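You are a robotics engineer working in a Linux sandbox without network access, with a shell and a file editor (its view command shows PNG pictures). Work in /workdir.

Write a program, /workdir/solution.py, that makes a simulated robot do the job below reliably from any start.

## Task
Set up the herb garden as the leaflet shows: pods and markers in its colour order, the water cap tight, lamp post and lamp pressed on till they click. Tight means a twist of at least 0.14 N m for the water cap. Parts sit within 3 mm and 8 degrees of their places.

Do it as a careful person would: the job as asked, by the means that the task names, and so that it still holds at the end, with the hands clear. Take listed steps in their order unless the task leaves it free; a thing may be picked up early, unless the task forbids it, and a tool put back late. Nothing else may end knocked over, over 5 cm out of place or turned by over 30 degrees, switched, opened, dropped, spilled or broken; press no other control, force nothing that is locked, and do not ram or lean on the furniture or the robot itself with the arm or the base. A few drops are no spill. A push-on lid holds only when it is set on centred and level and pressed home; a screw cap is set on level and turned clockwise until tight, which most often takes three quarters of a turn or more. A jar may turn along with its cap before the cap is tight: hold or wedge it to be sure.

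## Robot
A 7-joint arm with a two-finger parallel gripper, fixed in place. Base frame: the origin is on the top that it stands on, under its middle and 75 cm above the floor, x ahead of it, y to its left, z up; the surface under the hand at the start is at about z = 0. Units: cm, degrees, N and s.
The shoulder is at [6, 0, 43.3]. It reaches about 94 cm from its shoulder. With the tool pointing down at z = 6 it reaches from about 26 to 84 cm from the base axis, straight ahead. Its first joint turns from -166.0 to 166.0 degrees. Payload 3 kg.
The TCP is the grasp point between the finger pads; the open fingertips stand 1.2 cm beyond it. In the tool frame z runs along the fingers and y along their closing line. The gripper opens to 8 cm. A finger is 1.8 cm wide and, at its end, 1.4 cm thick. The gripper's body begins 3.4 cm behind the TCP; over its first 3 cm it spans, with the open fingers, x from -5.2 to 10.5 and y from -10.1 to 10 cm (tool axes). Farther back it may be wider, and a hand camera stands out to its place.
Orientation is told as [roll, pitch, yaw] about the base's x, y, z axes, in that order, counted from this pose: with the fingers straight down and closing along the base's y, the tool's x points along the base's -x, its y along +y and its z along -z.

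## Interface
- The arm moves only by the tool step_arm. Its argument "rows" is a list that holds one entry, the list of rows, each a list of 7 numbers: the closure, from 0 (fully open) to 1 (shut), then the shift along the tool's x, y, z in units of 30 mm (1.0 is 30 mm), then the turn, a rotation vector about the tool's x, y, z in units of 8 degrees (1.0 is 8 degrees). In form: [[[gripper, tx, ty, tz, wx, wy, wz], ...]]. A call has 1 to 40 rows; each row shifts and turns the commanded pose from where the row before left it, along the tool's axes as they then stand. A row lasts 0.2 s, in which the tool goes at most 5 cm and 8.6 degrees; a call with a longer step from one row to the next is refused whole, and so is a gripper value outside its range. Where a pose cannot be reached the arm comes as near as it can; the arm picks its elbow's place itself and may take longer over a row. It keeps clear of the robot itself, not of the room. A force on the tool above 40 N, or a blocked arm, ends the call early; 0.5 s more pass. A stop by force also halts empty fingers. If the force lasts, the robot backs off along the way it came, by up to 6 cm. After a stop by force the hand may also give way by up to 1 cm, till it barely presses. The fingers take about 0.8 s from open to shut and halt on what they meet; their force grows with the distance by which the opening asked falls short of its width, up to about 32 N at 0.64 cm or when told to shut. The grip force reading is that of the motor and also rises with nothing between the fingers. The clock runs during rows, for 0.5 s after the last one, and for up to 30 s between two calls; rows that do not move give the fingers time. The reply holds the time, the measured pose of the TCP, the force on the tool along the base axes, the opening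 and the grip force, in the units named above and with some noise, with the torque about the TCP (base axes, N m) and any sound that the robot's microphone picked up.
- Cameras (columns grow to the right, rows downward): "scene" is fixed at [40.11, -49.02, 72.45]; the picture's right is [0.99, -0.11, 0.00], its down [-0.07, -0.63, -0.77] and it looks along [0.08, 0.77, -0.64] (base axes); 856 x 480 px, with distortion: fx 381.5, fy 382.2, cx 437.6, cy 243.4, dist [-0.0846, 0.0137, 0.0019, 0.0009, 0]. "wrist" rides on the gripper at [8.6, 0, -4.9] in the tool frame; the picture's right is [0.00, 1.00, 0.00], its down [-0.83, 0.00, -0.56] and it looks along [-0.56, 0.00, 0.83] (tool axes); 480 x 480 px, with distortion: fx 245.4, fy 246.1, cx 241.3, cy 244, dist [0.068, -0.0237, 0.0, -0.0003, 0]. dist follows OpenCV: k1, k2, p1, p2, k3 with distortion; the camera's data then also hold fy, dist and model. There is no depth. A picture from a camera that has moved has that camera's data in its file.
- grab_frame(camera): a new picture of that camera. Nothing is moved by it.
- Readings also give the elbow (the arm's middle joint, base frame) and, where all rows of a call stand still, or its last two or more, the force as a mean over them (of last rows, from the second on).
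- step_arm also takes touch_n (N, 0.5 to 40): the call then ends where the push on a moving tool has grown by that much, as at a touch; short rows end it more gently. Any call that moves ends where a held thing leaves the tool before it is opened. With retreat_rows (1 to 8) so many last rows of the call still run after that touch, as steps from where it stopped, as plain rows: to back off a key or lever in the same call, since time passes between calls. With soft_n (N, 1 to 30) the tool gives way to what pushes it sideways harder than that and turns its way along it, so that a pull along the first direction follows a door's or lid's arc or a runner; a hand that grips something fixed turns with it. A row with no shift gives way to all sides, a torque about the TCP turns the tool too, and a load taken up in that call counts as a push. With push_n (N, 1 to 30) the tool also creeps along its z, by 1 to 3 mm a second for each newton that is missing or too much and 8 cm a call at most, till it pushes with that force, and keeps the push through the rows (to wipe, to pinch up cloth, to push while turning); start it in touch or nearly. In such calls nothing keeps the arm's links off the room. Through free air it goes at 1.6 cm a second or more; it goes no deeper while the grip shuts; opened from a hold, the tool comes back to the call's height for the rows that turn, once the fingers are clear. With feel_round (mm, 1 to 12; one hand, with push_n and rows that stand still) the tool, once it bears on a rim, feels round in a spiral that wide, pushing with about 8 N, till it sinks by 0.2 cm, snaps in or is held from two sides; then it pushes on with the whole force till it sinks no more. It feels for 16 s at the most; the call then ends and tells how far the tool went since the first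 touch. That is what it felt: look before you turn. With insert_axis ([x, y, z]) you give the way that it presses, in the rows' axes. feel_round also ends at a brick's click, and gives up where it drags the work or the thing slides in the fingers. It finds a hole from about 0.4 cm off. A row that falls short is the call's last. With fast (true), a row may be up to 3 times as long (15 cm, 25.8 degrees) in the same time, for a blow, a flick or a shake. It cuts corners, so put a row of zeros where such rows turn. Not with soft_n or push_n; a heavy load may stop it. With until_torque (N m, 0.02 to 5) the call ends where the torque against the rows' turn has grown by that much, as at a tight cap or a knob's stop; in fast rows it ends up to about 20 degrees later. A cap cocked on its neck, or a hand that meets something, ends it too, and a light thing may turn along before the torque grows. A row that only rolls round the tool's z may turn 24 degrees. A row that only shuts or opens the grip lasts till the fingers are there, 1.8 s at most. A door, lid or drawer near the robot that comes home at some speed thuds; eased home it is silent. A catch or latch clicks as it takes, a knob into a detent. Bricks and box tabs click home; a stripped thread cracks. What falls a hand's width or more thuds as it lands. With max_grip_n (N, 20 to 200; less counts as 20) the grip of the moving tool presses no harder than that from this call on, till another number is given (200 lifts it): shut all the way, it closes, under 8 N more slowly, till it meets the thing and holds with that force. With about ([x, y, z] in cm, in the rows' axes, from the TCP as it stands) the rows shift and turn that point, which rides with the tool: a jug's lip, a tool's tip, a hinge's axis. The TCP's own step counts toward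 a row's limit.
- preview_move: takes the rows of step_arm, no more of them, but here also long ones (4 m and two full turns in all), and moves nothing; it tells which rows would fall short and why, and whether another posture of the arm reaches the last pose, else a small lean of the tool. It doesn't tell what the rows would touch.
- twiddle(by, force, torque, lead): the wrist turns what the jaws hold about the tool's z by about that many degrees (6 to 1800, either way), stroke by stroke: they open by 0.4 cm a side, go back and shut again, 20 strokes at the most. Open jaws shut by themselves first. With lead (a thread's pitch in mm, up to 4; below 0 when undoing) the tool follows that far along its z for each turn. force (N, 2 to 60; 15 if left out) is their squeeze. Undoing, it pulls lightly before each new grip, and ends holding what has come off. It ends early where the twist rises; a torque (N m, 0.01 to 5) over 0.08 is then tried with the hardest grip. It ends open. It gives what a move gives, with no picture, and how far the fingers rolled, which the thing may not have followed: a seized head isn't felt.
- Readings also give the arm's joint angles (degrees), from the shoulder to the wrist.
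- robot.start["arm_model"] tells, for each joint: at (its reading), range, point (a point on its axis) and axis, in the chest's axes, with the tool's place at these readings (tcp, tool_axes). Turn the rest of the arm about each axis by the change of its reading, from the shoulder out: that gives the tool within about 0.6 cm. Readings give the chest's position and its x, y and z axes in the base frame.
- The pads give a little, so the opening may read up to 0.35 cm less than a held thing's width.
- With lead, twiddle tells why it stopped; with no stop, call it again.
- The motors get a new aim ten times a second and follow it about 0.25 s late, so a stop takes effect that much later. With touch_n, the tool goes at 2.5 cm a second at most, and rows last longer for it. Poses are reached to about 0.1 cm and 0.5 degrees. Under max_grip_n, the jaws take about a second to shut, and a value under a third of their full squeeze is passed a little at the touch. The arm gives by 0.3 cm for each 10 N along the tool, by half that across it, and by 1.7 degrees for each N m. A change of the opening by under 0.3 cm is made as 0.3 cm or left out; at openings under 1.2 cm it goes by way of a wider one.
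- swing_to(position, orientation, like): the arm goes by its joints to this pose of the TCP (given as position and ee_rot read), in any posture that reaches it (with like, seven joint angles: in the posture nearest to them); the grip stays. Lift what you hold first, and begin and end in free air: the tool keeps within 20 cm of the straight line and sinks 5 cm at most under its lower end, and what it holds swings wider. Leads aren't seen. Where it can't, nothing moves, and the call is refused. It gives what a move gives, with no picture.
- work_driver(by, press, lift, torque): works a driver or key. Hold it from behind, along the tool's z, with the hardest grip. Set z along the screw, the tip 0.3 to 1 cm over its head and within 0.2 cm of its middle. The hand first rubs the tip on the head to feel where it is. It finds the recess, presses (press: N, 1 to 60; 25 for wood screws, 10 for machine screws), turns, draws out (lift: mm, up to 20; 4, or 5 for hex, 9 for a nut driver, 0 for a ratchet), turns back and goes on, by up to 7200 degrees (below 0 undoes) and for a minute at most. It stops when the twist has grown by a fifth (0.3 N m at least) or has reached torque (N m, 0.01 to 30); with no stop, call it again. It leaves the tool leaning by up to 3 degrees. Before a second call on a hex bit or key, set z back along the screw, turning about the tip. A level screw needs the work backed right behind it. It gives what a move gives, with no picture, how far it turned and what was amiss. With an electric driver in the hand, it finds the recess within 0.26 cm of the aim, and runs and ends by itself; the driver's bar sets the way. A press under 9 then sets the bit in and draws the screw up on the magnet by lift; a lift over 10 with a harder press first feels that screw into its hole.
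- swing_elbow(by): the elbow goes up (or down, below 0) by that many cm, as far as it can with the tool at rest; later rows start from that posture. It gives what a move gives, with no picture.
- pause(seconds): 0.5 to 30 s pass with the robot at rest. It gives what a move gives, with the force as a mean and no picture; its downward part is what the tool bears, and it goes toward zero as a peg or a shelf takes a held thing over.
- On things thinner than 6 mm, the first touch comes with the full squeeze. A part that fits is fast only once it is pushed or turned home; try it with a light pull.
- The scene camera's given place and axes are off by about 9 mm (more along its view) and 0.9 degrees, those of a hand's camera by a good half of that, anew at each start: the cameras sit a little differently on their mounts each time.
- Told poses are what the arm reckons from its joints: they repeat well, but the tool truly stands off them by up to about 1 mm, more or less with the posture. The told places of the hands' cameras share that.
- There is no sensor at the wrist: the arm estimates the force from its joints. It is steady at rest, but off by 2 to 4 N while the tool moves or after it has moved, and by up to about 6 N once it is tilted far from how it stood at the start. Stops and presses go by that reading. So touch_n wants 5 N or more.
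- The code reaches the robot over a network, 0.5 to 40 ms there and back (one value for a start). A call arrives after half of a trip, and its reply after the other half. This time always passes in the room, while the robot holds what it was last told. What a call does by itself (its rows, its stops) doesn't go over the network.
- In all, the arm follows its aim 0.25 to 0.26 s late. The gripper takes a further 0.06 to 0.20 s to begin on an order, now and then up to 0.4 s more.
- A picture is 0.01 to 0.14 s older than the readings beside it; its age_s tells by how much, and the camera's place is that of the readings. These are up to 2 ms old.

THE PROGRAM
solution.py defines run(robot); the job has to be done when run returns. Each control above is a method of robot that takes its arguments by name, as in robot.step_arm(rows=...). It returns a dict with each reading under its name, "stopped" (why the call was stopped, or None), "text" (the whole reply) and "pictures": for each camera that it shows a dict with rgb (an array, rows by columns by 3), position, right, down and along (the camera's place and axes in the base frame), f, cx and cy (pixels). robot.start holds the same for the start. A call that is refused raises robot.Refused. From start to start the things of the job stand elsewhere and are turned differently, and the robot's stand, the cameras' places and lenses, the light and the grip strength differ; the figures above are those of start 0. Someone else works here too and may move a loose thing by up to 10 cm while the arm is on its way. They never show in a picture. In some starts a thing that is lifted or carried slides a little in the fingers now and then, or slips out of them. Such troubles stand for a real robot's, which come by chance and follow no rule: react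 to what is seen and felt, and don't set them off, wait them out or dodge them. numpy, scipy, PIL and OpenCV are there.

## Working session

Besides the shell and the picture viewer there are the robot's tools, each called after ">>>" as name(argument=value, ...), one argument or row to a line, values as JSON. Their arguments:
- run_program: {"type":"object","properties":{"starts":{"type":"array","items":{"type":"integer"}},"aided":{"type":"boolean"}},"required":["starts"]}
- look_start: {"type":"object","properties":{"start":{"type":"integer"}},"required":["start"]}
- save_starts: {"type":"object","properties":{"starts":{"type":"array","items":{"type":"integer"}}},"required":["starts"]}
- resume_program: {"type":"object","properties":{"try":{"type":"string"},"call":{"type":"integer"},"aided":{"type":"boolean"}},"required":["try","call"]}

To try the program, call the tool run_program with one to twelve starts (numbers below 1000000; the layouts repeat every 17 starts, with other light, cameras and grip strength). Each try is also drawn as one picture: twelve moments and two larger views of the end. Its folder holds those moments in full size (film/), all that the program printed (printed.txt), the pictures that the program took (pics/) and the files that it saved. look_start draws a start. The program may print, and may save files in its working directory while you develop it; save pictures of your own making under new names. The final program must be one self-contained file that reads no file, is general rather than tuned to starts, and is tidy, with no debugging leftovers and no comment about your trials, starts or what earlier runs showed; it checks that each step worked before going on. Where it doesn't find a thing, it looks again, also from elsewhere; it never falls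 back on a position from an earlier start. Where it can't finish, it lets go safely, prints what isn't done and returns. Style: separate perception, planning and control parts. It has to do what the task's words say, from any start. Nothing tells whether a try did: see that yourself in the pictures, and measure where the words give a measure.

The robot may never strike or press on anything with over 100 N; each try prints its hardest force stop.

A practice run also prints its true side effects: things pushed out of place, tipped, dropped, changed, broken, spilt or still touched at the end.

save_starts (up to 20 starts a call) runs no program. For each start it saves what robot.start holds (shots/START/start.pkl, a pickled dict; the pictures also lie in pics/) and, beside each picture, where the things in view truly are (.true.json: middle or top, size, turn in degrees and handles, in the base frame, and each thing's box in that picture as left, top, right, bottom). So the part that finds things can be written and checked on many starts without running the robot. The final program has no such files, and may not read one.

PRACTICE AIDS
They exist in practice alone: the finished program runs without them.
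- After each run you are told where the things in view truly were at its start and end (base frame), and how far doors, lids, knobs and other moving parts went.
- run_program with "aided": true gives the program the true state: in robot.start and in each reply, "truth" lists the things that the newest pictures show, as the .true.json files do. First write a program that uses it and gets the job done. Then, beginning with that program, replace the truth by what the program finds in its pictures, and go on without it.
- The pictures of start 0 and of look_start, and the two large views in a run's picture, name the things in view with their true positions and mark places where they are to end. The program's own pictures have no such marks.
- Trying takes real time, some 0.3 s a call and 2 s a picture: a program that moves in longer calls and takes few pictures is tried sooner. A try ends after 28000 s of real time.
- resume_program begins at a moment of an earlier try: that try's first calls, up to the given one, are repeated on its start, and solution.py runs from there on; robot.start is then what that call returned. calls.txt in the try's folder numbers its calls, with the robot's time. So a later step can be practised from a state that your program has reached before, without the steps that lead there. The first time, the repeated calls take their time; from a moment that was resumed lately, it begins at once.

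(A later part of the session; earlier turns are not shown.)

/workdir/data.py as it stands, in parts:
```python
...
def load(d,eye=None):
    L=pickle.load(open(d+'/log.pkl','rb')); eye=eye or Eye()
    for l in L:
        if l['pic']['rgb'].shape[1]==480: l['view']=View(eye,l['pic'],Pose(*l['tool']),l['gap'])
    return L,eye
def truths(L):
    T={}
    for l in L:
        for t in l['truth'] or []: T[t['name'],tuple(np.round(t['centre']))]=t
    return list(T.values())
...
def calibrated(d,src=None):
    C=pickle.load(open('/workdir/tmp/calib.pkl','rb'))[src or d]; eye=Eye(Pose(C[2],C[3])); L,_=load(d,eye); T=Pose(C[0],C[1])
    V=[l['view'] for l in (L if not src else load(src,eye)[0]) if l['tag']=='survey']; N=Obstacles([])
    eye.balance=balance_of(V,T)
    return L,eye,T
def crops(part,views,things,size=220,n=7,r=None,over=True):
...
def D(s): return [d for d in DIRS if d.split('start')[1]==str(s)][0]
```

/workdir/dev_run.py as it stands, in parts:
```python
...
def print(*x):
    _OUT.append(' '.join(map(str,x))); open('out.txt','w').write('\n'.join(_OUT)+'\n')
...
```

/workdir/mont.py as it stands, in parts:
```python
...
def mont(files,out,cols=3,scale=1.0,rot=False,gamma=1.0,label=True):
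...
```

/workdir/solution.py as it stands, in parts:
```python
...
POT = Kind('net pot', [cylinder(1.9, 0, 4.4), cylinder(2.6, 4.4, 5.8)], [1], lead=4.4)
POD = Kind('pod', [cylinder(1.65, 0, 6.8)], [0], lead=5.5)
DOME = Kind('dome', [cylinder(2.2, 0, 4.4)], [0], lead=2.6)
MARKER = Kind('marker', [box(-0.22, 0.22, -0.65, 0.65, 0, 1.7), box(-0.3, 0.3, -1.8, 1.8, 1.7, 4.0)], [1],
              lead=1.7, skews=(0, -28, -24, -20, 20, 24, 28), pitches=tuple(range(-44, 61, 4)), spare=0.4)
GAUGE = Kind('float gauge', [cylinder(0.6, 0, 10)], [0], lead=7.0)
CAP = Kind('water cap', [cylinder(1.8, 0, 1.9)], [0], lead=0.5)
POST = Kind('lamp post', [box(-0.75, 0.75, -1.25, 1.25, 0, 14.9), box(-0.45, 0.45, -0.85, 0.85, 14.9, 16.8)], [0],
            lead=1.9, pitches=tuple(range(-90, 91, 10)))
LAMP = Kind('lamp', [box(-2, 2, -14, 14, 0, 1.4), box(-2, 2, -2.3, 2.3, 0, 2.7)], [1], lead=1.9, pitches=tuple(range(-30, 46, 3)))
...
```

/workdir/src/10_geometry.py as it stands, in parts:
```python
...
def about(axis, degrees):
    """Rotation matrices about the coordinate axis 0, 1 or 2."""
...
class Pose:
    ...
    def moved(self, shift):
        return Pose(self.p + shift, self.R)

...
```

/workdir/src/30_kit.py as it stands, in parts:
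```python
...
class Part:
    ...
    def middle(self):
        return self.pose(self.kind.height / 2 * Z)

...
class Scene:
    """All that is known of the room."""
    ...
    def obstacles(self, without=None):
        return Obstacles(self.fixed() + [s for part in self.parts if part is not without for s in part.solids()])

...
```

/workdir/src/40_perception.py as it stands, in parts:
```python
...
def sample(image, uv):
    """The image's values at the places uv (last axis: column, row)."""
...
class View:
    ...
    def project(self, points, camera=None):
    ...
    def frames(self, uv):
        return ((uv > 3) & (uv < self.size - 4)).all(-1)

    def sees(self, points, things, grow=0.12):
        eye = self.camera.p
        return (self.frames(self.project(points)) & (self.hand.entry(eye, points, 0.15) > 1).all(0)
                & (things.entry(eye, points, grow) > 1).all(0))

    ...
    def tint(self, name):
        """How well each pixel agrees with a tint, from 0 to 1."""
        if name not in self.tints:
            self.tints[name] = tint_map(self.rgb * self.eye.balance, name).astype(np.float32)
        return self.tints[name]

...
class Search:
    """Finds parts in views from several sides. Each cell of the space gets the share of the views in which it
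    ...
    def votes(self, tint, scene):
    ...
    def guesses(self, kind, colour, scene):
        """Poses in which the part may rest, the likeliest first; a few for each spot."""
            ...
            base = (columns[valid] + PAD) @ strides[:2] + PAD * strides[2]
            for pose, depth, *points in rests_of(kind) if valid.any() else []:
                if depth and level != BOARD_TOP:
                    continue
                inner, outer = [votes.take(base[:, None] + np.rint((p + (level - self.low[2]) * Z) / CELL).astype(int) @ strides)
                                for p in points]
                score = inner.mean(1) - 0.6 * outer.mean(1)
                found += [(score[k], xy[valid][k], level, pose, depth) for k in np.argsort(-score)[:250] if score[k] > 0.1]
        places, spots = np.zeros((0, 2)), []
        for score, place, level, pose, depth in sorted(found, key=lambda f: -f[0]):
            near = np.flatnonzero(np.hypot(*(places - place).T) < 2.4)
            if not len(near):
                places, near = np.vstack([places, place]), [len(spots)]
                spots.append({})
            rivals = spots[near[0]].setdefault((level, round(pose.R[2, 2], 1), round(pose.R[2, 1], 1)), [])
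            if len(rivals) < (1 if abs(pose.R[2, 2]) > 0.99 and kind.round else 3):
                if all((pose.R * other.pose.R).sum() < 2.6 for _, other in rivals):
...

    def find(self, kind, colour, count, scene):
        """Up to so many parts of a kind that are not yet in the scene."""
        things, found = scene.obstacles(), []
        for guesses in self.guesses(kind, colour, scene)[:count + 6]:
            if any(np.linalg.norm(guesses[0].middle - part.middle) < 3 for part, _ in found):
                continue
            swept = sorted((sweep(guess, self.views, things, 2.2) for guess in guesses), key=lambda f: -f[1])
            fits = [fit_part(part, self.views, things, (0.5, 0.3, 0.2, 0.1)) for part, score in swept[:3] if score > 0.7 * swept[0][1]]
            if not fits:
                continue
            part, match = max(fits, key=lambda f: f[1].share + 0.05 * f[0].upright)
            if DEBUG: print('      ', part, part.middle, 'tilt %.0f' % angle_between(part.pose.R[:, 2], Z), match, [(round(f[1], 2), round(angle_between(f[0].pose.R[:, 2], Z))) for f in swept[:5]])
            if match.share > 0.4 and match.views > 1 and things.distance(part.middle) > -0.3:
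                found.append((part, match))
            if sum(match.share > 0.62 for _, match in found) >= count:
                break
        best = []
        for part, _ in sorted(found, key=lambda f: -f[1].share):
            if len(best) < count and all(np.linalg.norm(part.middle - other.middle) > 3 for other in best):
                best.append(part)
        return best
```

```bash
cd /workdir; cat dev_world.py dev_run.py ex/t.py ex/a.py data.py tmp/sv.py sv.sh build.sh lib.py lm.py show.sh
```

```text
def known_scene(things,dy=0):
    """Development only: the scene from known places."""
    sc=Scene(Pose((36.2,15.7+dy,8.8)))
    for i,c in enumerate(('yellow','green','purple','red')): sc.parts.append(Part(MARKER,Pose((18,-10.8+5*i+dy,1.4)),c,1.5))
    sc.parts+=[Part(GAUGE,Pose((22.5,-17.8+dy,1.2)),depth=2.4),Part(CAP,Pose((17.5,11.2+dy,1.2))),Part(POST,Pose((17.5,19.7+dy,1.2)),depth=2.4),Part(LAMP,Pose((24.5,8.7+dy,1.2)))]
    sc.holders=[p.holder() for p in sc.parts if p.depth]
    for k,x,y,z in things: sc.parts.append(Part(k,Pose((x,y,z))))
    return sc
START2=[(POT,13.9,36,1.2),(POT,31,41,1.2),(POT,26.2,49.6,1.2),(POT,41.1,47.1,1.2),(POD,22.4,42.9,1.2),(POD,21.7,26.7,1.2),(POD,13.7,46,1.2),(POD,23.9,34.9,1.2),
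 (DOME,28,-11.1,1.2),(DOME,28.6,-18.4,1.2),(DOME,39.5,-9.6,1.2),(DOME,46.9,-18.1,1.2)]
def describe(t):
    R=t.R; z=R[:,2]; y=R[:,1]
    yaw=np.degrees(np.arctan2(-y[0],y[1])); L=about(2,-yaw)@R
    return 'p=%s yaw %.0f pitch %.0f roll %.0f'%(t.p.round(2),yaw,np.degrees(np.arctan2(-L[0,2],-L[2,2])),np.degrees(np.arcsin(y[2])))
def rooms(sc,part,t,opening):
    O=sc.obstacles(part); a=stacked([t])
    return 'hand %.2f tips %.2f body %.2f'%(O.clearance(HAND,*a,3)[0],O.clearance(fingers(opening),*a,3)[0],body_room(*a)[0])
def tell(sc,part,T):
    if T is None: print(part,'NO PLAN'); return
    print(part,'score %.2f merit %.2f width %.2f'%(T.score,T.grasp.merit,T.grasp.width))
    for n,a in(('pick',T.pick),('place',T.place)):
        q=a.postures[posture_cost(a.postures).argmin()]
        print('   ',n,describe(a.way[-1]),rooms(sc,part,a.way[-1],T.opening),'leg',(a.way[0].p-a.way[1].p).round(1),len(a.postures),q.round())
def TP(p,yaw,pitch,roll=0): return Pose(p,about(2,yaw)@about(0,roll)@about(1,pitch)@DOWN)
DEBUG=False
import pickle,time
np.set_printoptions(suppress=True,linewidth=180,precision=2)
LOG=[]
import builtins,signal,os
LIMIT=600
def _late(*a): builtins.print('WATCHDOG',flush=True); os._exit(3)
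signal.signal(signal.SIGALRM,_late); signal.alarm(LIMIT)
_OUT=[]
def print(*x):
    _OUT.append(' '.join(map(str,x))); open('out.txt','w').write('\n'.join(_OUT)+'\n')
def st(a,tag=''):
    r=a.reply; print('%6.1f'%r['time_s'],tag,describe(a.tool),'err',(a.tool.p-a.aim.p).round(2),'F',r['contact_force'],'M',r['moment'],'gap',r['finger_gap'],r['gripper_force'],[l.replace("the force on the tool changed by as much as was asked; the commanded pose now lies on the row's line, as far along as the tool got",'TOUCH') for l in r['text'].split('\n') if l.split(':')[0] not in KEYS and not l.startswith('joints allow')] or '')
KEYS=('time_s','position','ee_rot','contact_force','moment','finger_gap','gripper_force','joint angles','elbow','chest position','chest axes')
def snap(a,tag='',cam='wrist',**extra):
    r=a.robot.grab_frame(camera=cam)
    LOG.append(dict(tag=tag,tool=(a.tool.p,a.tool.R),gap=a.gap,q=a.q,pic=r['pictures'][cam],truth=r.get('truth'),**extra)); pickle.dump(LOG,open('log.pkl','wb')); print('       pic',len(LOG)-1,tag)
    return r
def goto(a,sc,goals,part=None,load=None):
    O=sc.obstacles(part)
    if isinstance(goals,Pose): goals=sound_postures(O,goals)
    R=Router(O,round(a.gap,1),load); n=0
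    for _ in range(6):
        path=R.route(a.q,goals)
        assert path is not None,'no route'
        for q in path:
            n+=1
            try: ok=a.swing(q)
            except a.robot.Refused as e:
                q0=a.q; ok=a.trace(q); print('   refused',q0,q.round(),'trace',ok,a.q)
                if not ok: R.refused.append(q)
            if not ok or abs(a.q-q).max()>20: print('   swing off',ok,q.round(),a.q,a.reply['stopped']); break
        if a.tool.gap_to(tool_at(goals[0]))[0]<0.6 and a.tool.gap_to(tool_at(goals[0]))[1]<2.5: break
    else: raise Exception('refused')
    print('%6.1f'%a.reply['time_s'],'swung',n,a.q)
def load_of(kind,held): return Cloud(held(kind.cloud.points.reshape(-1,3)))
def pick(a,sc,part,T):
    a.open_to(T.opening); w=T.pick.way
    goto(a,sc,T.pick.postures); snap(a,'hover %s'%part)
    if not a.can_glide(w[1:]): print('CANNOT',a.robot.preview_move(rows=[a.rows_through(along([a.aim]+w[1:],2,7))])['text'])
    pre=w[2].moved(max(2.0,part.depth+.6)*Z)
    if not a.glide([pre],0.6,touch_n=8): st(a,'BLOCKED')
    a.settle(pre)
    if not a.glide([a.aim.moved(w[2].p-pre.p)],0.2,touch_n=6): st(a,'BLOCKED2')
    a.shut(); st(a,'shut')
    held=a.tool.inv()*part.pose
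    if not a.glide([w[1]],0.25) or not a.glide([w[0]],0.8): st(a,'BLOCKED3')
    snap(a,'held %s'%part,held=(held.p,held.R))
    return held
def insert(a,sc,part,T,held,lead,over=0.5):
    w=T.place.way; G=T.goal*held.inv()
    goto(a,sc,T.place.postures,part,load_of(part.kind,held)); snap(a,'over %s'%part,held=(held.p,held.R))
    if not a.can_glide(w[1:]): print('CANNOT2')
    E=G.moved((lead+0.5)*Z)
    if not a.glide([E],0.8): st(a,'BLOCKED4')
    a.settle(E,held.p); snap(a,'entry %s'%part,held=(held.p,held.R))
    A=a.aim; ds=[0]
    while ds[-1]<lead+.5+over: ds.append(ds[-1]+(0.12 if ds[-1]<2.2 or ds[-1]>lead-0.4 else 0.25))
    a.follow([A.moved(-d*Z) for d in ds[1:]],touch_n=6); left=a.tool(held.p)[2]-T.goal.p[2]; st(a,'insert left %.2f'%left)
    if left>lead-0.35 and lead>0.6:
        a.run(a.still(3),push_n=8,feel_round=4,insert_axis=(a.aim.R.T@-Z).tolist()); a.aim=a.tool; left=a.tool(held.p)[2]-T.goal.p[2]; st(a,'feel left %.2f'%left)
    return left
def release(a,sc,part,T):
    a.open_to(T.opening); w=T.place.way
    if not a.glide([a.aim.moved(2*Z)],0.5) or not a.glide(w[1::-1] if w[1].p[2]>a.aim.p[2] else w[:1],1.0): st(a,'BLOCKED5')
    part.pose=T.goal; r=snap(a,'after %s'%part)
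    for t in r.get('truth') or []:
        if np.linalg.norm(np.array(t['centre'][:2])-T.goal.p[:2])<2: print('      truth',t['name'],t['centre'],t['yaw'],t['tilt'],t['foot_top_z'],'goal',T.goal.p)
def move(a,sc,part,goals,lead,**k):
    T=plan_transfer(sc,part,goals,lead); tell(sc,part,T)
    held=pick(a,sc,part,T); insert(a,sc,part,T,held,lead,**k); release(a,sc,part,T); part.depth=lead
def survey(a,sc):
    for p,yaw,pitch in (((38,15,30),0,30),((38,15,26),70,25),((38,15,26),-70,25),((36,24,22),0,10),((38,4,22),0,10),((30,38,24),45,30),((36,-12,24),-30,30)):
        goto(a,sc,TP(p,yaw,pitch)); snap(a,'survey')

def state(stage):
    sc=known_scene(START2,-0.05); P=sc.parts
    for p in P[:4]: p.pose=p.pose.moved(0.1*Y)
    for i,h in enumerate(HOLES):
        P[8+i].pose=sc.trough*Pose(h-4.4*Z); P[12+i].pose=sc.trough*Pose(h-4.0*Z)
        if stage>4: P[16+i].pose=sc.trough*Pose(h+.2*Z)
        if stage>5: P[i].pose=sc.trough*Pose(SLOTS[[2,0,3,1][i]]-1.7*Z)
    return sc
SURVEY=(((38,15,30),0,30),((40,5,22),0,15),((36,-12,24),-30,30),((42,-10,26),30,25),((38,20,25),-70,25),((38,10,25),70,25),((33,30,26),100,15),((28,42,25),45,30),((34,46,28),-10,25))
def run(robot):
    a=Arm(robot); sc=known_scene([],2.5); sc.parts=[Part(POST,Pose((17.5,y,1.2))) for y in (19.7,22,24.7)]; sc.fixtures.append(box(5,50,-30,60,0,9))
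    LOG.append(dict(tag='start',pic=robot.start['pictures']['wrist'],truth=robot.start.get('truth'),tool=(a.tool.p,a.tool.R),gap=a.gap,q=a.q))
    seen={}
    for p,yaw,pitch in SURVEY:
        goto(a,sc,TP(p,yaw,pitch)); r=snap(a,'survey')
        for t in r.get('truth') or []:
            if t.get('tilt',0)>45: seen[tuple(np.round(t['centre']))]=t
    for c in list(seen)[:3]:
        az=np.degrees(np.arctan2(c[1],c[0]-6))
        for yaw,pitch,z in ((az,5,14.5),(az+40,25,16)):
            try: goto(a,sc,TP((c[0],c[1],z),yaw,pitch)); snap(a,'hover '+seen[c]['name'])
            except Exception as e: print(e)
exec(open('/workdir/lib.py').read())
DIRS=sorted(glob.glob('/workdir/runs/021_*'),key=lambda d:int(d.split('start')[1]))+['/workdir/runs/020_start6','/workdir/runs/020_start11','/workdir/runs/010_start2']
def load(d,eye=None):
    L=pickle.load(open(d+'/log.pkl','rb')); eye=eye or Eye()
    for l in L:
        if l['pic']['rgb'].shape[1]==480: l['view']=View(eye,l['pic'],Pose(*l['tool']),l['gap'])
    return L,eye
def truths(L):
    T={}
    for l in L:
        for t in l['truth'] or []: T[t['name'],tuple(np.round(t['centre']))]=t
    return list(T.values())
def draw(view,looks,pose,things,im=None,z=1):
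    if im is None: im=cv2.resize((view.rgb[...,::-1]**.8*255).astype(np.uint8),None,fx=z,fy=z,interpolation=cv2.INTER_CUBIC)
    for c in contours_of(looks,pose,[view],things):
        t,o,cl,px=find_edges(c,pose,0.1)
        for u,g in zip(view.project(pose(c.points)),cl*ramp(abs(o)/px,1.1,.5)): cv2.circle(im,tuple(((u+.5)*z-.5).round().astype(int)),1 if z>1.5 else 0,(0,255,0) if g>.5 else (0,0,255),-1)
    return im
from mont import mont
def calibrated(d,src=None):
    C=pickle.load(open('/workdir/tmp/calib.pkl','rb'))[src or d]; eye=Eye(Pose(C[2],C[3])); L,_=load(d,eye); T=Pose(C[0],C[1])
    V=[l['view'] for l in (L if not src else load(src,eye)[0]) if l['tag']=='survey']; N=Obstacles([])
    eye.balance=balance_of(V,T)
    return L,eye,T
def crops(part,views,things,size=220,n=7,r=None,over=True):
    ims=[]
    for v in views:
        c=part.middle; C=contours_of(part.looks,part.pose,[v],things,floor_of(part))
        if sum(len(k.points) for k in C)<12: continue
        uv=np.vstack([v.project(part.pose(k.points)) for k in C]); u=(uv.min(0)+uv.max(0))/2; z=size/(np.ptp(uv,axis=0).max()*1.25+10)
        M=np.array([[z,0,size/2-z*u[0]],[0,z,size/2-z*u[1]]]); im=cv2.warpAffine((v.rgb[...,::-1]**.75*255).astype(np.uint8),M,(size,size),flags=cv2.INTER_CUBIC)
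        for k in C if over else []:
            t,o,cl,px=find_edges(k,part.pose,0.1)
            for p,g in zip(v.project(part.pose(k.points)),cl*ramp(abs(o)/px,1.1,.5)): cv2.circle(im,tuple(((p-u)*z+size/2).round().astype(int)),1,(0,255,0) if g>.5 else (0,0,255),-1)
        ims.append(im)
    return (ims+[np.zeros((size,size,3),np.uint8)]*n)[:n]
def D(s): return [d for d in DIRS if d.split('start')[1]==str(s)][0]
exec(open('data.py').read())
import os
DEBUG=bool(os.environ.get('D')); sel=os.environ.get('S','').split()
NAMES={'net pot':POT,'seed pod':POD,'pod dome':DOME}
for d in DIRS:
    if sel and d.split('start')[1] not in sel: continue
    L,eye,T=calibrated(d); V=[l['view'] for l in L if l['tag']=='survey']; dy=5*round((T.p[1]-15.65)/5); t=time.time()
    sc=Scene(T); S=Search(V); ts=[time.time()-t]
    for kind,colour,n in [(CAP,'',1),(GAUGE,'',1)]+[(k,c,1) for k in (POD,MARKER) for c in COLOURS]+[(LAMP,'',1),(DOME,'',4),(POST,'',1),(POT,'',4)]:
        t1=time.time(); F=S.find(kind,colour,n,sc); sc.parts+=F; sc.holders+=[p.holder() for p in F if p.depth]; ts.append(time.time()-t1)
        if len(F)<n: print('   MISSING',kind.name,colour,len(F))
    tr=[(p.kind,p.middle,0) for p in known_scene([],dy-.02).parts]+[(NAMES[t['name']],np.array(t['centre']),t['tilt']) for t in truths(L) if t['name'] in NAMES]
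    err={}
    for p in sc.parts:
        k,c,tilt=min([x for x in tr if x[0] is p.kind],key=lambda x:np.linalg.norm(x[1]-p.middle)); e=p.middle-c-(T.p-[36.2,15.68+dy,8.8]); a=angle_between(p.pose.R[:,2],Z)
        err.setdefault(p.kind.name,[]).append(np.linalg.norm(e))
        yaw=(turn_of(p.pose.R)[2]+90)%180-90
        if np.linalg.norm(e)>.25 or abs(a-tilt)>6 or (not p.kind.round and abs(yaw)>4): print('   OFF',p,p.middle,e,round(a),tilt,round(yaw,1))
        if p.kind is DOME and tilt>45: print('   dome axis',p.pose.R[:,2])
    print(d[-8:],'%.0fs'%(time.time()-t),{k:round(float(max(v)),2) for k,v in err.items()},np.round(ts,1) if DEBUG else '')
    pickle.dump([(p.kind.name,p.colour,p.depth,p.pose.p,p.pose.R) for p in sc.parts],open('tmp/parts_%s.pkl'%d.split('start')[1],'wb'))
#!/bin/bash
timeout 560 python3 -c "exec(open('tmp/sv.py').read())" 2>&1 | sed 's/np.float64//g; s/\([0-9]\.[0-9][0-9]\)[0-9]*/\1/g; s/[()]//g'
#!/bin/bash
# build.sh [dev script]: solution.py from src (plus the development helpers)
cd /workdir
if [ -z "$1" ]; then cat src/[0-9]*.py > solution.py; else cat src/[0-9]*.py dev_world.py dev_run.py "$@" > solution.py; fi
python3 -m py_compile solution.py && wc -l solution.py
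import glob,time,sys,pickle
for _f in sorted(glob.glob('/workdir/src/[0-9]*.py')): exec(compile(open(_f).read(),_f,'exec'))
exec(open('/workdir/dev_world.py').read())
np.set_printoptions(suppress=True,linewidth=180,precision=2)
"""lm.py run ids... : montage of logged pictures"""
import sys,pickle,glob,cv2,numpy as np,argparse
from mont import mont
a=argparse.ArgumentParser(); a.add_argument('run'); a.add_argument('ids',nargs='*',type=int); a.add_argument('-c',type=int,default=4); a.add_argument('-s',type=float,default=0.8); a.add_argument('-g',type=float,default=0.8); a.add_argument('-w',default='0,0,480,480')
a=a.parse_args(); d=sorted(glob.glob('runs/*'))[-1] if a.run=='-' else glob.glob(f'runs/{int(a.run):03d}_*')[0]
L=pickle.load(open(d+'/log.pkl','rb')); x,y,w,h=map(int,a.w.split(',')); ims=[]
for i in a.ids or range(len(L)):
    im=L[i]['pic']['rgb'][...,::-1]
    im=im[y:y+h,x:x+w] if im.shape[1]==480 else cv2.resize(im,(w,w*480//856))
    im=cv2.resize((255*(im/255.)**a.g).astype(np.uint8),None,fx=a.s,fy=a.s,interpolation=cv2.INTER_CUBIC if a.s>1 else cv2.INTER_AREA)
    cv2.putText(im,f"{i} {L[i]['tag']}",(3,13),0,0.45,(0,255,255),1); ims.append(im)
mont(ims,'tmp/m.png',a.c)
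#!/bin/bash
grep -v -E "pic |swung|truth (net|seed)" runs/$1*/out.txt | sed -e 's/ roll.* F / F /' -e 's/M \[[^]]*\]//' -e "s/'mean force[^']*'//" -e 's/; the commanded pose is now the measured one//' -e 's/ leg .*//' | cut -c1-${2:-170}
```

```bash
cd /workdir; (S="0 1 3 4 9 10 13" ./sv.sh > tmp/o1.txt &  S="14 15 22 24 33 6 11 2" ./sv.sh > tmp/o2.txt; wait); cat tmp/o1.txt tmp/o2.txt
```

```text
   MISSING net pot  3
   OFF water cap [17.7  11.27  2.15] [ 0.22  0.16 -0.  ] 0 0 0.0
   OFF lamp post [17.68 19.67  9.6 ] [ 0.19  0.07 -0.  ] 0 0 17.4
1_start0 16s {'water cap': 0.27, 'float gauge': 0.19, 'pod': 0.13, 'marker': 0.16, 'lamp': 0.11, 'dome': 0.18, 'lamp post': 0.2, 'net pot': 0.05} 
   MISSING lamp post  0
   OFF water cap [17.63 11.23  2.15] [0.21 0.17 0.  ] 0 0 0.0
1_start1 17s {'water cap': 0.27, 'float gauge': 0.16, 'pod': 0.11, 'marker': 0.16, 'lamp': 0.11, 'dome': 0.21, 'net pot': 0.06} 
   MISSING dome  3
   OFF lamp post [17.8 19.8  9.6] [ 0.29  0.26 -0.  ] 0 0 61.7
1_start3 15s {'water cap': 0.25, 'float gauge': 0.19, 'pod': 0.07, 'marker': 0.13, 'lamp': 0.08, 'dome': 0.17, 'lamp post': 0.39, 'net pot': 0.07} 
   MISSING dome  2
   OFF lamp post [ 28.37 -18.72   0.45] [ 10.9  -43.45  -9.15] 88 0 -1.4
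1_start4 15s {'water cap': 0.23, 'float gauge': 0.08, 'pod': 0.07, 'marker': 0.12, 'lamp': 0.14, 'dome': 0.15, 'lamp post': 45.72, 'net pot': 0.06} 
   MISSING lamp post  0
1_start9 24s {'water cap': 0.21, 'float gauge': 0.19, 'pod': 0.11, 'marker': 0.14, 'lamp': 0.06, 'dome': 0.21, 'net pot': 0.18} 
   OFF lamp post [17.46 19.69  9.6 ] [-0.11  0.09 -0.  ] 0 0 4.3
_start10 13s {'water cap': 0.18, 'float gauge': 0.12, 'pod': 0.19, 'marker': 0.09, 'lamp': 0.06, 'dome': 0.14, 'lamp post': 0.14, 'net pot': 0.17} 
   OFF water cap [17.71 16.16  2.15] [ 0.22  0.15 -0.  ] 0 0 0.0
   OFF lamp post [17.24 24.72  9.6 ] [-0.25  0.21 -0.  ] 0 0 -68.6
_start13 10s {'water cap': 0.26, 'float gauge': 0.14, 'pod': 0.13, 'marker': 0.15, 'lamp': 0.19, 'dome': 0.16, 'lamp post': 0.32, 'net pot': 0.07} 
   MISSING net pot  3
   dome axis [ 0.01 -1.    0.03]
   OFF lamp post [17.18 19.61  9.6 ] [-0.31  0.07 -0.  ] 0 0 67.8
_start14 17s {'water cap': 0.22, 'float gauge': 0.17, 'pod': 0.08, 'marker': 0.11, 'lamp': 0.07, 'dome': 0.17, 'lamp post': 0.32, 'net pot': 0.05} 
   MISSING net pot  3
   OFF water cap [17.77 11.35  2.15] [ 0.21  0.15 -0.  ] 0 0 0.0
   OFF lamp post [17.71 19.77  9.6 ] [ 0.14  0.07 -0.  ] 0 0 18.7
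_start15 13s {'water cap': 0.26, 'float gauge': 0.13, 'pod': 0.22, 'marker': 0.14, 'lamp': 0.17, 'dome': 0.11, 'lamp post': 0.16, 'net pot': 0.1} 
   OFF lamp post [17.37 24.81  9.6 ] [-0.19  0.12 -0.  ] 0 0 -60.1
_start22 17s {'water cap': 0.24, 'float gauge': 0.09, 'pod': 0.11, 'marker': 0.1, 'lamp': 0.15, 'dome': 0.14, 'lamp post': 0.22, 'net pot': 0.09} 
   MISSING dome  3
_start24 14s {'water cap': 0.22, 'float gauge': 0.18, 'pod': 0.14, 'marker': 0.14, 'lamp': 0.08, 'dome': 0.17, 'lamp post': 0.14, 'net pot': 0.1} 
   MISSING dome  3
   MISSING lamp post  0
_start33 17s {'water cap': 0.22, 'float gauge': 0.13, 'pod': 0.06, 'marker': 0.1, 'lamp': 0.11, 'dome': 0.17, 'net pot': 0.06} 
   MISSING pod purple 0
   MISSING dome  3
   MISSING lamp post  0
   MISSING net pot  3
0_start6 25s {'water cap': 0.24, 'float gauge': 0.23, 'pod': 0.08, 'marker': 0.17, 'lamp': 0.19, 'dome': 0.2, 'net pot': 0.07} 
   MISSING float gauge  0
   MISSING dome  3
   MISSING lamp post  0
   MISSING net pot  3
   OFF net pot [39.39 40.73  4.1 ] [-0.12 -0.28 -0.01] 0 0 0.0
_start11 9s {'water cap': 0.23, 'pod': 0.08, 'marker': 0.12, 'lamp': 0.09, 'dome': 0.17, 'net pot': 0.31} 
   MISSING float gauge  0
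   MISSING dome  3
   MISSING net pot  3
   OFF lamp post [17.4  19.74  9.6 ] [-0.12  0.08 -0.  ] 0 0 -56.9
0_start2 7s {'water cap': 0.19, 'pod': 0.22, 'marker': 0.15, 'lamp': 0.14, 'dome': 0.17, 'lamp post': 0.14, 'net pot': 0.07} 
```

```bash
cd /workdir; cat > tmp/a.py <<'E'
exec(open('data.py').read())
ims=[]
for s in (4,3,24,33):
    L,eye,T=calibrated(D(s)); V=[l['view'] for l in L if l['tag']=='survey']
    found=[p for n,c,d,p,R in pickle.load(open('tmp/parts_%d.pkl'%s,'rb')) if n=='dome']
    sc=Scene(T); S=Search(V); vo=S.votes('glass',sc)
    for t in truths(L):
        if t['name']=='pod dome' and min(np.linalg.norm(np.array(t['centre'][:2])-p[:2]) for p in found)>3:
            c=np.array(t['centre']); i=np.rint((c-S.low)/CELL).astype(int)
            print(s,c,t['tilt'],t['yaw'],vo[i[0],i[1],:10].round(2))
            p=Part(DOME,Pose(c-2.2*Z) if t['tilt']<45 else Pose(c+2.2*Y,about(0,90)))
            cr=crops(p,V,sc.obstacles(),150,4,over=False); ims+=cr
            for v in V:
                if v.sees(c[None]+2*Z,sc.obstacles()):
                    uv=v.project(c+2.1*Z); print('    ',uv.round(),sample(v.rgb*v.eye.balance,uv[None]).round(2),sample(v.tint('glass'),uv[None]))
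mont(ims,'tmp/m.png',8)
E
timeout 300 python3 tmp/a.py 2>&1 | tail -40 || true; timeout 300 python3 -c "exec(open('tmp/a.py').read())"
```

```text
4 [ 31.6 -16.8   3.4] 0 117.0 [0.   0.   0.45 0.5  0.89 0.89 0.86 0.8  0.8  0.8 ]
     [184. 261.] [[0.48 0.57 0.65]] [1.]
     [236. 143.] [[0.47 0.56 0.63]] [1.]
4 [ 35.4 -20.2   2.2] 90 -6.0 [0.88 0.8  0.8  0.8  0.8  0.8  0.8  0.8  0.8  0.8 ]
     [178. 302.] [[0.62 0.73 0.82]] [1.]
     [194. 160.] [[0.56 0.67 0.74]] [1.]
3 [ 31.  -17.8   3.4] 0 -90.0 [0.   0.   0.44 0.57 0.57 0.8  0.8  0.8  0.8  0.8 ]
     [168. 253.] [[0.41 0.46 0.5 ]] [1.]
     [225. 129.] [[0.46 0.52 0.57]] [1.]
24 [ 44.3 -19.8   3.4] 0 115.0 [0.   0.   0.44 0.44 0.57 0.86 0.86 0.8  0.8  0.8 ]
     [217. 372.] [[0.62 0.74 0.84]] [1.]
     [156. 229.] [[0.55 0.64 0.73]] [1.]
33 [ 31.  -17.8   3.4] 0 -90.0 [0.   0.   0.44 0.44 0.89 0.86 0.8  0.8  0.8  0.8 ]
     [173. 257.] [[0.49 0.56 0.62]] [1.]
     [226. 135.] [[0.53 0.6  0.66]] [1.]
4 [ 31.6 -16.8   3.4] 0 117.0 [0.   0.   0.45 0.5  0.89 0.89 0.86 0.8  0.8  0.8 ]
     [184. 261.] [[0.48 0.57 0.65]] [1.]
     [236. 143.] [[0.47 0.56 0.63]] [1.]
4 [ 35.4 -20.2   2.2] 90 -6.0 [0.88 0.8  0.8  0.8  0.8  0.8  0.8  0.8  0.8  0.8 ]
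     [178. 302.] [[0.62 0.73 0.82]] [1.]
     [194. 160.] [[0.56 0.67 0.74]] [1.]
3 [ 31.  -17.8   3.4] 0 -90.0 [0.   0.   0.44 0.57 0.57 0.8  0.8  0.8  0.8  0.8 ]
     [168. 253.] [[0.41 0.46 0.5 ]] [1.]
     [225. 129.] [[0.46 0.52 0.57]] [1.]
24 [ 44.3 -19.8   3.4] 0 115.0 [0.   0.   0.44 0.44 0.57 0.86 0.86 0.8  0.8  0.8 ]
     [217. 372.] [[0.62 0.74 0.84]] [1.]
     [156. 229.] [[0.55 0.64 0.73]] [1.]
33 [ 31.  -17.8   3.4] 0 -90.0 [0.   0.   0.44 0.44 0.89 0.86 0.8  0.8  0.8  0.8 ]
     [173. 257.] [[0.49 0.56 0.62]] [1.]
     [226. 135.] [[0.53 0.6  0.66]] [1.]
```

View /workdir/tmp/m.png

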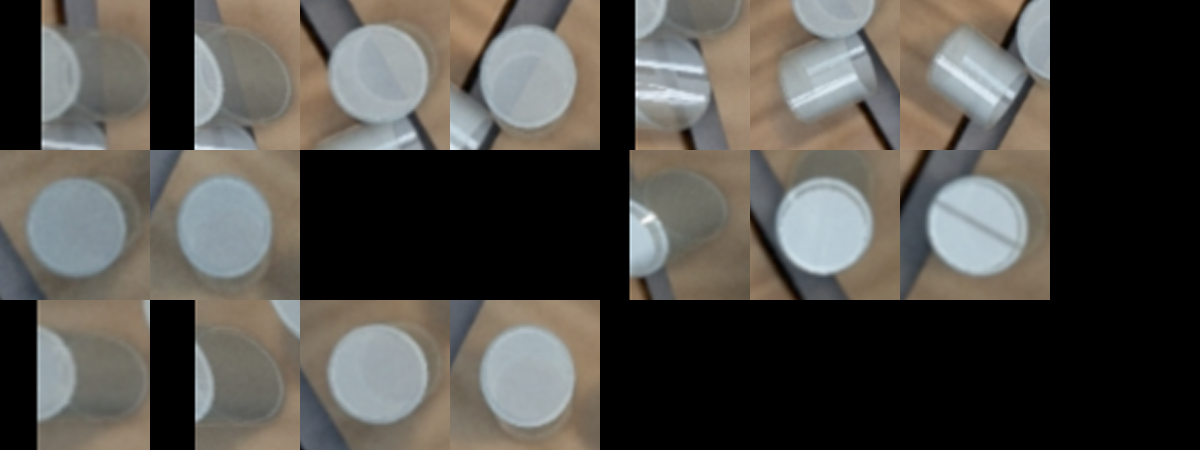

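```bash
cd /workdir; cat > tmp/a.py <<'E'
exec(open('data.py').read())
ims=[]
KN={k.name:k for k in (POT,POD,DOME,MARKER,GAUGE,CAP,POST,LAMP)}
for s in (4,3,24,33):
    L,eye,T=calibrated(D(s)); V=[l['view'] for l in L if l['tag']=='survey']
    sc=Scene(T); sc.parts=[Part(KN[n],Pose(p,R),c,d) for n,c,d,p,R in pickle.load(open('tmp/parts_%d.pkl'%s,'rb')) if n not in('dome','lamp post','net pot')]
    S=Search(V); vo=S.votes('glass',sc)
    t=time.time(); G=S.guesses(DOME,'',sc); print(s,len(G),time.time()-t,[t['centre'] for t in truths(L) if t['name']=='pod dome'])
    print([tuple(g[0].middle.round().astype(int).tolist()) for g in G[:30]])
    ims.append(cv2.resize((np.vstack([vo[:,:,8],vo[:,:,4]])*255).astype(np.uint8)[...,None].repeat(3,2),None,fx=2,fy=2,interpolation=0))
mont(ims,'tmp/m.png',4)
E
timeout 300 python3 -c "exec(open('tmp/a.py').read())"
```

```text
4 76 0.6171276569366455 [[31.7, -8.4, 3.4], [31.6, -16.8, 3.4], [39.6, -6.0, 3.4], [35.4, -20.2, 2.2]]
[(32, -9, 3), (40, -6, 3), (40, -6, 3), (31, -9, 3), (32, -9, 3), (31, -9, 3), (40, -6, 3), (39, -6, 3), (40, -6, 3), (32, -8, 3), (36, -20, 2), (36, -21, 2), (36, -19, 3), (35, -20, 2), (31, -16, 3), (31, -17, 3), (31, -18, 2), (31, -17, 3), (36, -18, 3), (33, -10, 3), (40, -8, 3), (36, -17, 3), (2, 53, 2), (-1, 50, 2), (3, 54, 2), (4, 55, 2), (8, 52, 2), (9, 62, 2), (32, -11, 3), (8, 60, 2)]
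3 96 0.6303448677062988 [[29.1, -10.5, 3.4], [31.0, -17.8, 3.4], [39.5, -9.6, 3.4], [48.7, -14.4, 3.4]]
[(29, -11, 3), (40, -10, 3), (49, -15, 3), (40, -10, 3), (29, -11, 3), (29, -11, 3), (40, -10, 3), (40, -10, 3), (50, -15, 3), (49, -15, 3), (29, -11, 3), (31, -18, 3), (49, -15, 3), (30, -18, 3), (31, -18, 3), (31, -18, 3), (30, -10, 3), (50, -17, 3), (28, -13, 3), (32, -17, 3), (48, -14, 3), (41, -12, 3), (38, -6, 11), (40, -8, 3), (0, 54, 2), (11, 66, 2), (5, -22, 2), (6, -22, 2), (2, 55, 2), (-1, 51, 2)]
24 94 0.6061029434204102 [[27.6, -11.2, 3.4], [29.4, -21.1, 3.4], [39.5, -9.6, 3.4], [44.3, -19.8, 3.4]]
[(40, -10, 3), (27, -12, 3), (40, -10, 3), (27, -11, 3), (29, -21, 3), (27, -12, 3), (39, -10, 3), (40, -10, 3), (29, -21, 3), (27, -12, 3), (29, -21, 3), (45, -20, 3), (29, -21, 3), (44, -20, 3), (45, -21, 3), (44, -20, 3), (45, -20, 3), (6, -22, 2), (5, -22, 2), (5, -21, 2), (6, -22, 2), (8, -22, 2), (7, -22, 2), (6, -21, 2), (4, -22, 2), (46, -22, 2), (39, -12, 3), (38, -5, 11), (9, -22, 2), (30, -20, 3)]
33 48 0.45255064964294434 [[28.0, -10.3, 3.4], [31.0, -17.8, 3.4], [39.5, -9.6, 3.4], [39.5, -17.8, 3.4]]
[(40, -10, 3), (40, -10, 3), (28, -11, 3), (39, -10, 3), (27, -10, 3), (27, -11, 3), (40, -18, 3), (39, -10, 3), (40, -10, 3), (28, -11, 3), (30, -18, 3), (31, -18, 3), (39, -18, 3), (30, -18, 3), (39, -18, 3), (40, -18, 3), (31, -18, 3), (40, -17, 3), (4, -22, 2), (28, -12, 3), (6, -22, 2), (29, -11, 3), (5, -21, 2), (6, -22, 2), (5, -22, 2), (9, -22, 2), (29, -9, 3), (2, -22, 2), (42, -19, 3), (9, -22, 2)]
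```

View /workdir/tmp/m.png

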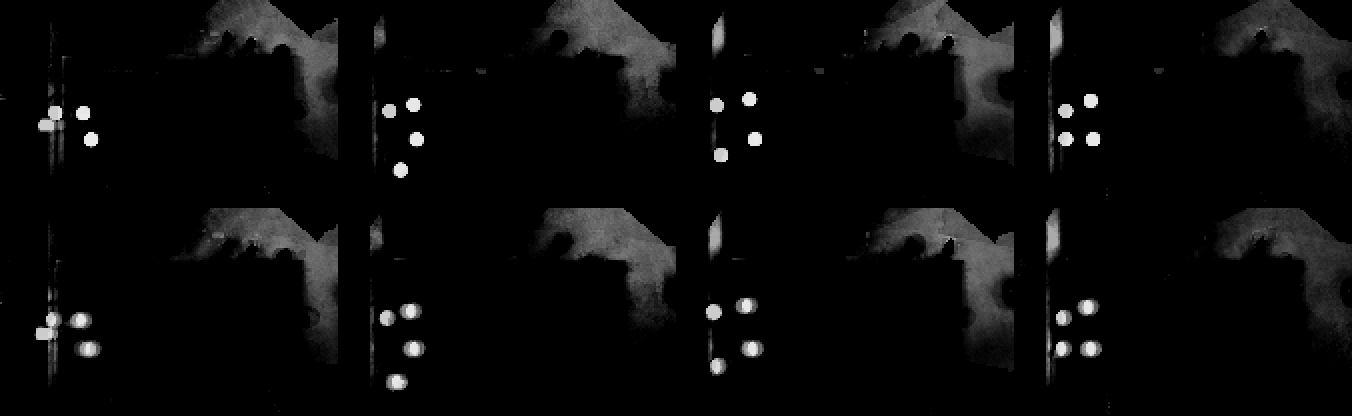

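```bash
cd /workdir; python3 - <<'E'
import re
s=open('src/40_perception.py').read()
old=s[s.index("        places, spots = np.zeros((0, 2)), []"):s.index("    def find(self, kind")]
new='''        middles, spots = np.zeros((0, 2)), []
        for score, place, level, pose, depth in sorted(found, key=lambda f: -f[0]):
            middle = place + pose(kind.height / 2 * Z)[:2]
            near = np.flatnonzero(np.hypot(*(middles - middle).T) < 2.6)
            if not len(near):
                middles, near = np.vstack([middles, middle]), [len(spots)]
                spots.append({})
            rivals = spots[near[0]].setdefault((level, round(pose.R[2, 2], 1), round(pose.R[2, 1], 1)), [])
            if len(rivals) < (1 if abs(pose.R[2, 2]) > 0.99 and kind.round else 8):
                if all((pose.R * other.pose.R).sum() < 2.88 for _, other in rivals):
                    rivals.append((score, Part(kind, pose.moved(np.r_[place, level]), colour, depth)))
        spots = [sorted(sum(spot.values(), []), key=lambda f: -f[0]) for spot in spots]
        return [[part for score, part in spot if score > 0.35 * spot[0][0]] for spot in spots]

'''
s=s.replace(old,new)
open('src/40_perception.py','w').write(s)
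E
cat > tmp/a.py <<'E'
exec(open('data.py').read())
ims=[]
for s in (4,33):
    L,eye,T=calibrated(D(s)); V=[l['view'] for l in L if l['tag']=='survey']
    F=T*LEAFLET_FACE
    zs,ys=np.arange(33,-1,-.06),np.arange(23,-23,-.06)
    P=F(np.stack([np.zeros((len(zs),len(ys))),*np.meshgrid(ys,zs)],-1))
    for v in (V[0],V[1]):
        uv=v.project(P); ims.append((sample(v.rgb,uv)[...,::-1]*255*v.frames(uv)[...,None]).astype(np.uint8))
mont(ims,'tmp/m.png',2)
E
timeout 300 python3 -c "exec(open('tmp/a.py').read())"; (S="0 1 3 4 9 10" ./sv.sh > tmp/o1.txt &  S="13 14 15 22 24 33" ./sv.sh > tmp/o2.txt; wait); cat tmp/o1.txt tmp/o2.txt | grep -v "water cap \["
```

```text
   OFF lamp post [17.68 19.67  9.6 ] [ 0.19  0.07 -0.  ] 0 0 17.4
1_start0 17s {'water cap': 0.27, 'float gauge': 0.19, 'pod': 0.13, 'marker': 0.16, 'lamp': 0.11, 'dome': 0.18, 'lamp post': 0.2, 'net pot': 0.18} 
   MISSING lamp post  0
1_start1 12s {'water cap': 0.27, 'float gauge': 0.16, 'pod': 0.11, 'marker': 0.16, 'lamp': 0.11, 'dome': 0.21, 'net pot': 0.06} 
   OFF lamp post [17.8 19.8  9.6] [ 0.29  0.26 -0.  ] 0 0 61.7
1_start3 14s {'water cap': 0.25, 'float gauge': 0.19, 'pod': 0.07, 'marker': 0.13, 'lamp': 0.08, 'dome': 0.17, 'lamp post': 0.39, 'net pot': 0.07} 
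   OFF dome [ 35.4  -19.98   2.2 ] [ 0.03  0.17 -0.  ] 0 90 0.0
   dome axis [0. 0. 1.]
   OFF lamp post [17.51 24.82  9.6 ] [ 0.04  0.09 -0.  ] 0 0 -4.0
1_start4 14s {'water cap': 0.23, 'float gauge': 0.08, 'pod': 0.07, 'marker': 0.12, 'lamp': 0.14, 'dome': 0.18, 'lamp post': 0.1, 'net pot': 0.06} 
   MISSING lamp post  0
1_start9 26s {'water cap': 0.21, 'float gauge': 0.19, 'pod': 0.11, 'marker': 0.14, 'lamp': 0.06, 'dome': 0.21, 'net pot': 0.18} 
   OFF lamp post [17.46 19.69  9.6 ] [-0.11  0.09 -0.  ] 0 0 4.3
_start10 10s {'water cap': 0.18, 'float gauge': 0.12, 'pod': 0.19, 'marker': 0.09, 'lamp': 0.06, 'dome': 0.14, 'lamp post': 0.14, 'net pot': 0.17} 
   OFF lamp post [17.52 24.6   9.6 ] [ 0.03  0.09 -0.  ] 0 0 -4.4
_start13 14s {'water cap': 0.26, 'float gauge': 0.14, 'pod': 0.18, 'marker': 0.15, 'lamp': 0.11, 'dome': 0.16, 'lamp post': 0.09, 'net pot': 0.07} 
   dome axis [ 0.01 -1.    0.03]
   OFF lamp post [17.18 19.61  9.6 ] [-0.31  0.07 -0.  ] 0 0 67.8
_start14 17s {'water cap': 0.22, 'float gauge': 0.17, 'pod': 0.08, 'marker': 0.11, 'lamp': 0.07, 'dome': 0.17, 'lamp post': 0.32, 'net pot': 0.19} 
   MISSING net pot  3
   OFF lamp post [17.71 19.77  9.6 ] [ 0.14  0.07 -0.  ] 0 0 18.7
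_start15 15s {'water cap': 0.26, 'float gauge': 0.13, 'pod': 0.22, 'marker': 0.14, 'lamp': 0.17, 'dome': 0.11, 'lamp post': 0.16, 'net pot': 0.1} 
_start22 16s {'water cap': 0.24, 'float gauge': 0.09, 'pod': 0.11, 'marker': 0.1, 'lamp': 0.15, 'dome': 0.14, 'lamp post': 0.11, 'net pot': 0.09} 
_start24 17s {'water cap': 0.22, 'float gauge': 0.18, 'pod': 0.14, 'marker': 0.14, 'lamp': 0.08, 'dome': 0.17, 'lamp post': 0.14, 'net pot': 0.1} 
   MISSING lamp post  0
_start33 13s {'water cap': 0.22, 'float gauge': 0.13, 'pod': 0.06, 'marker': 0.1, 'lamp': 0.11, 'dome': 0.17, 'net pot': 0.06} 
```

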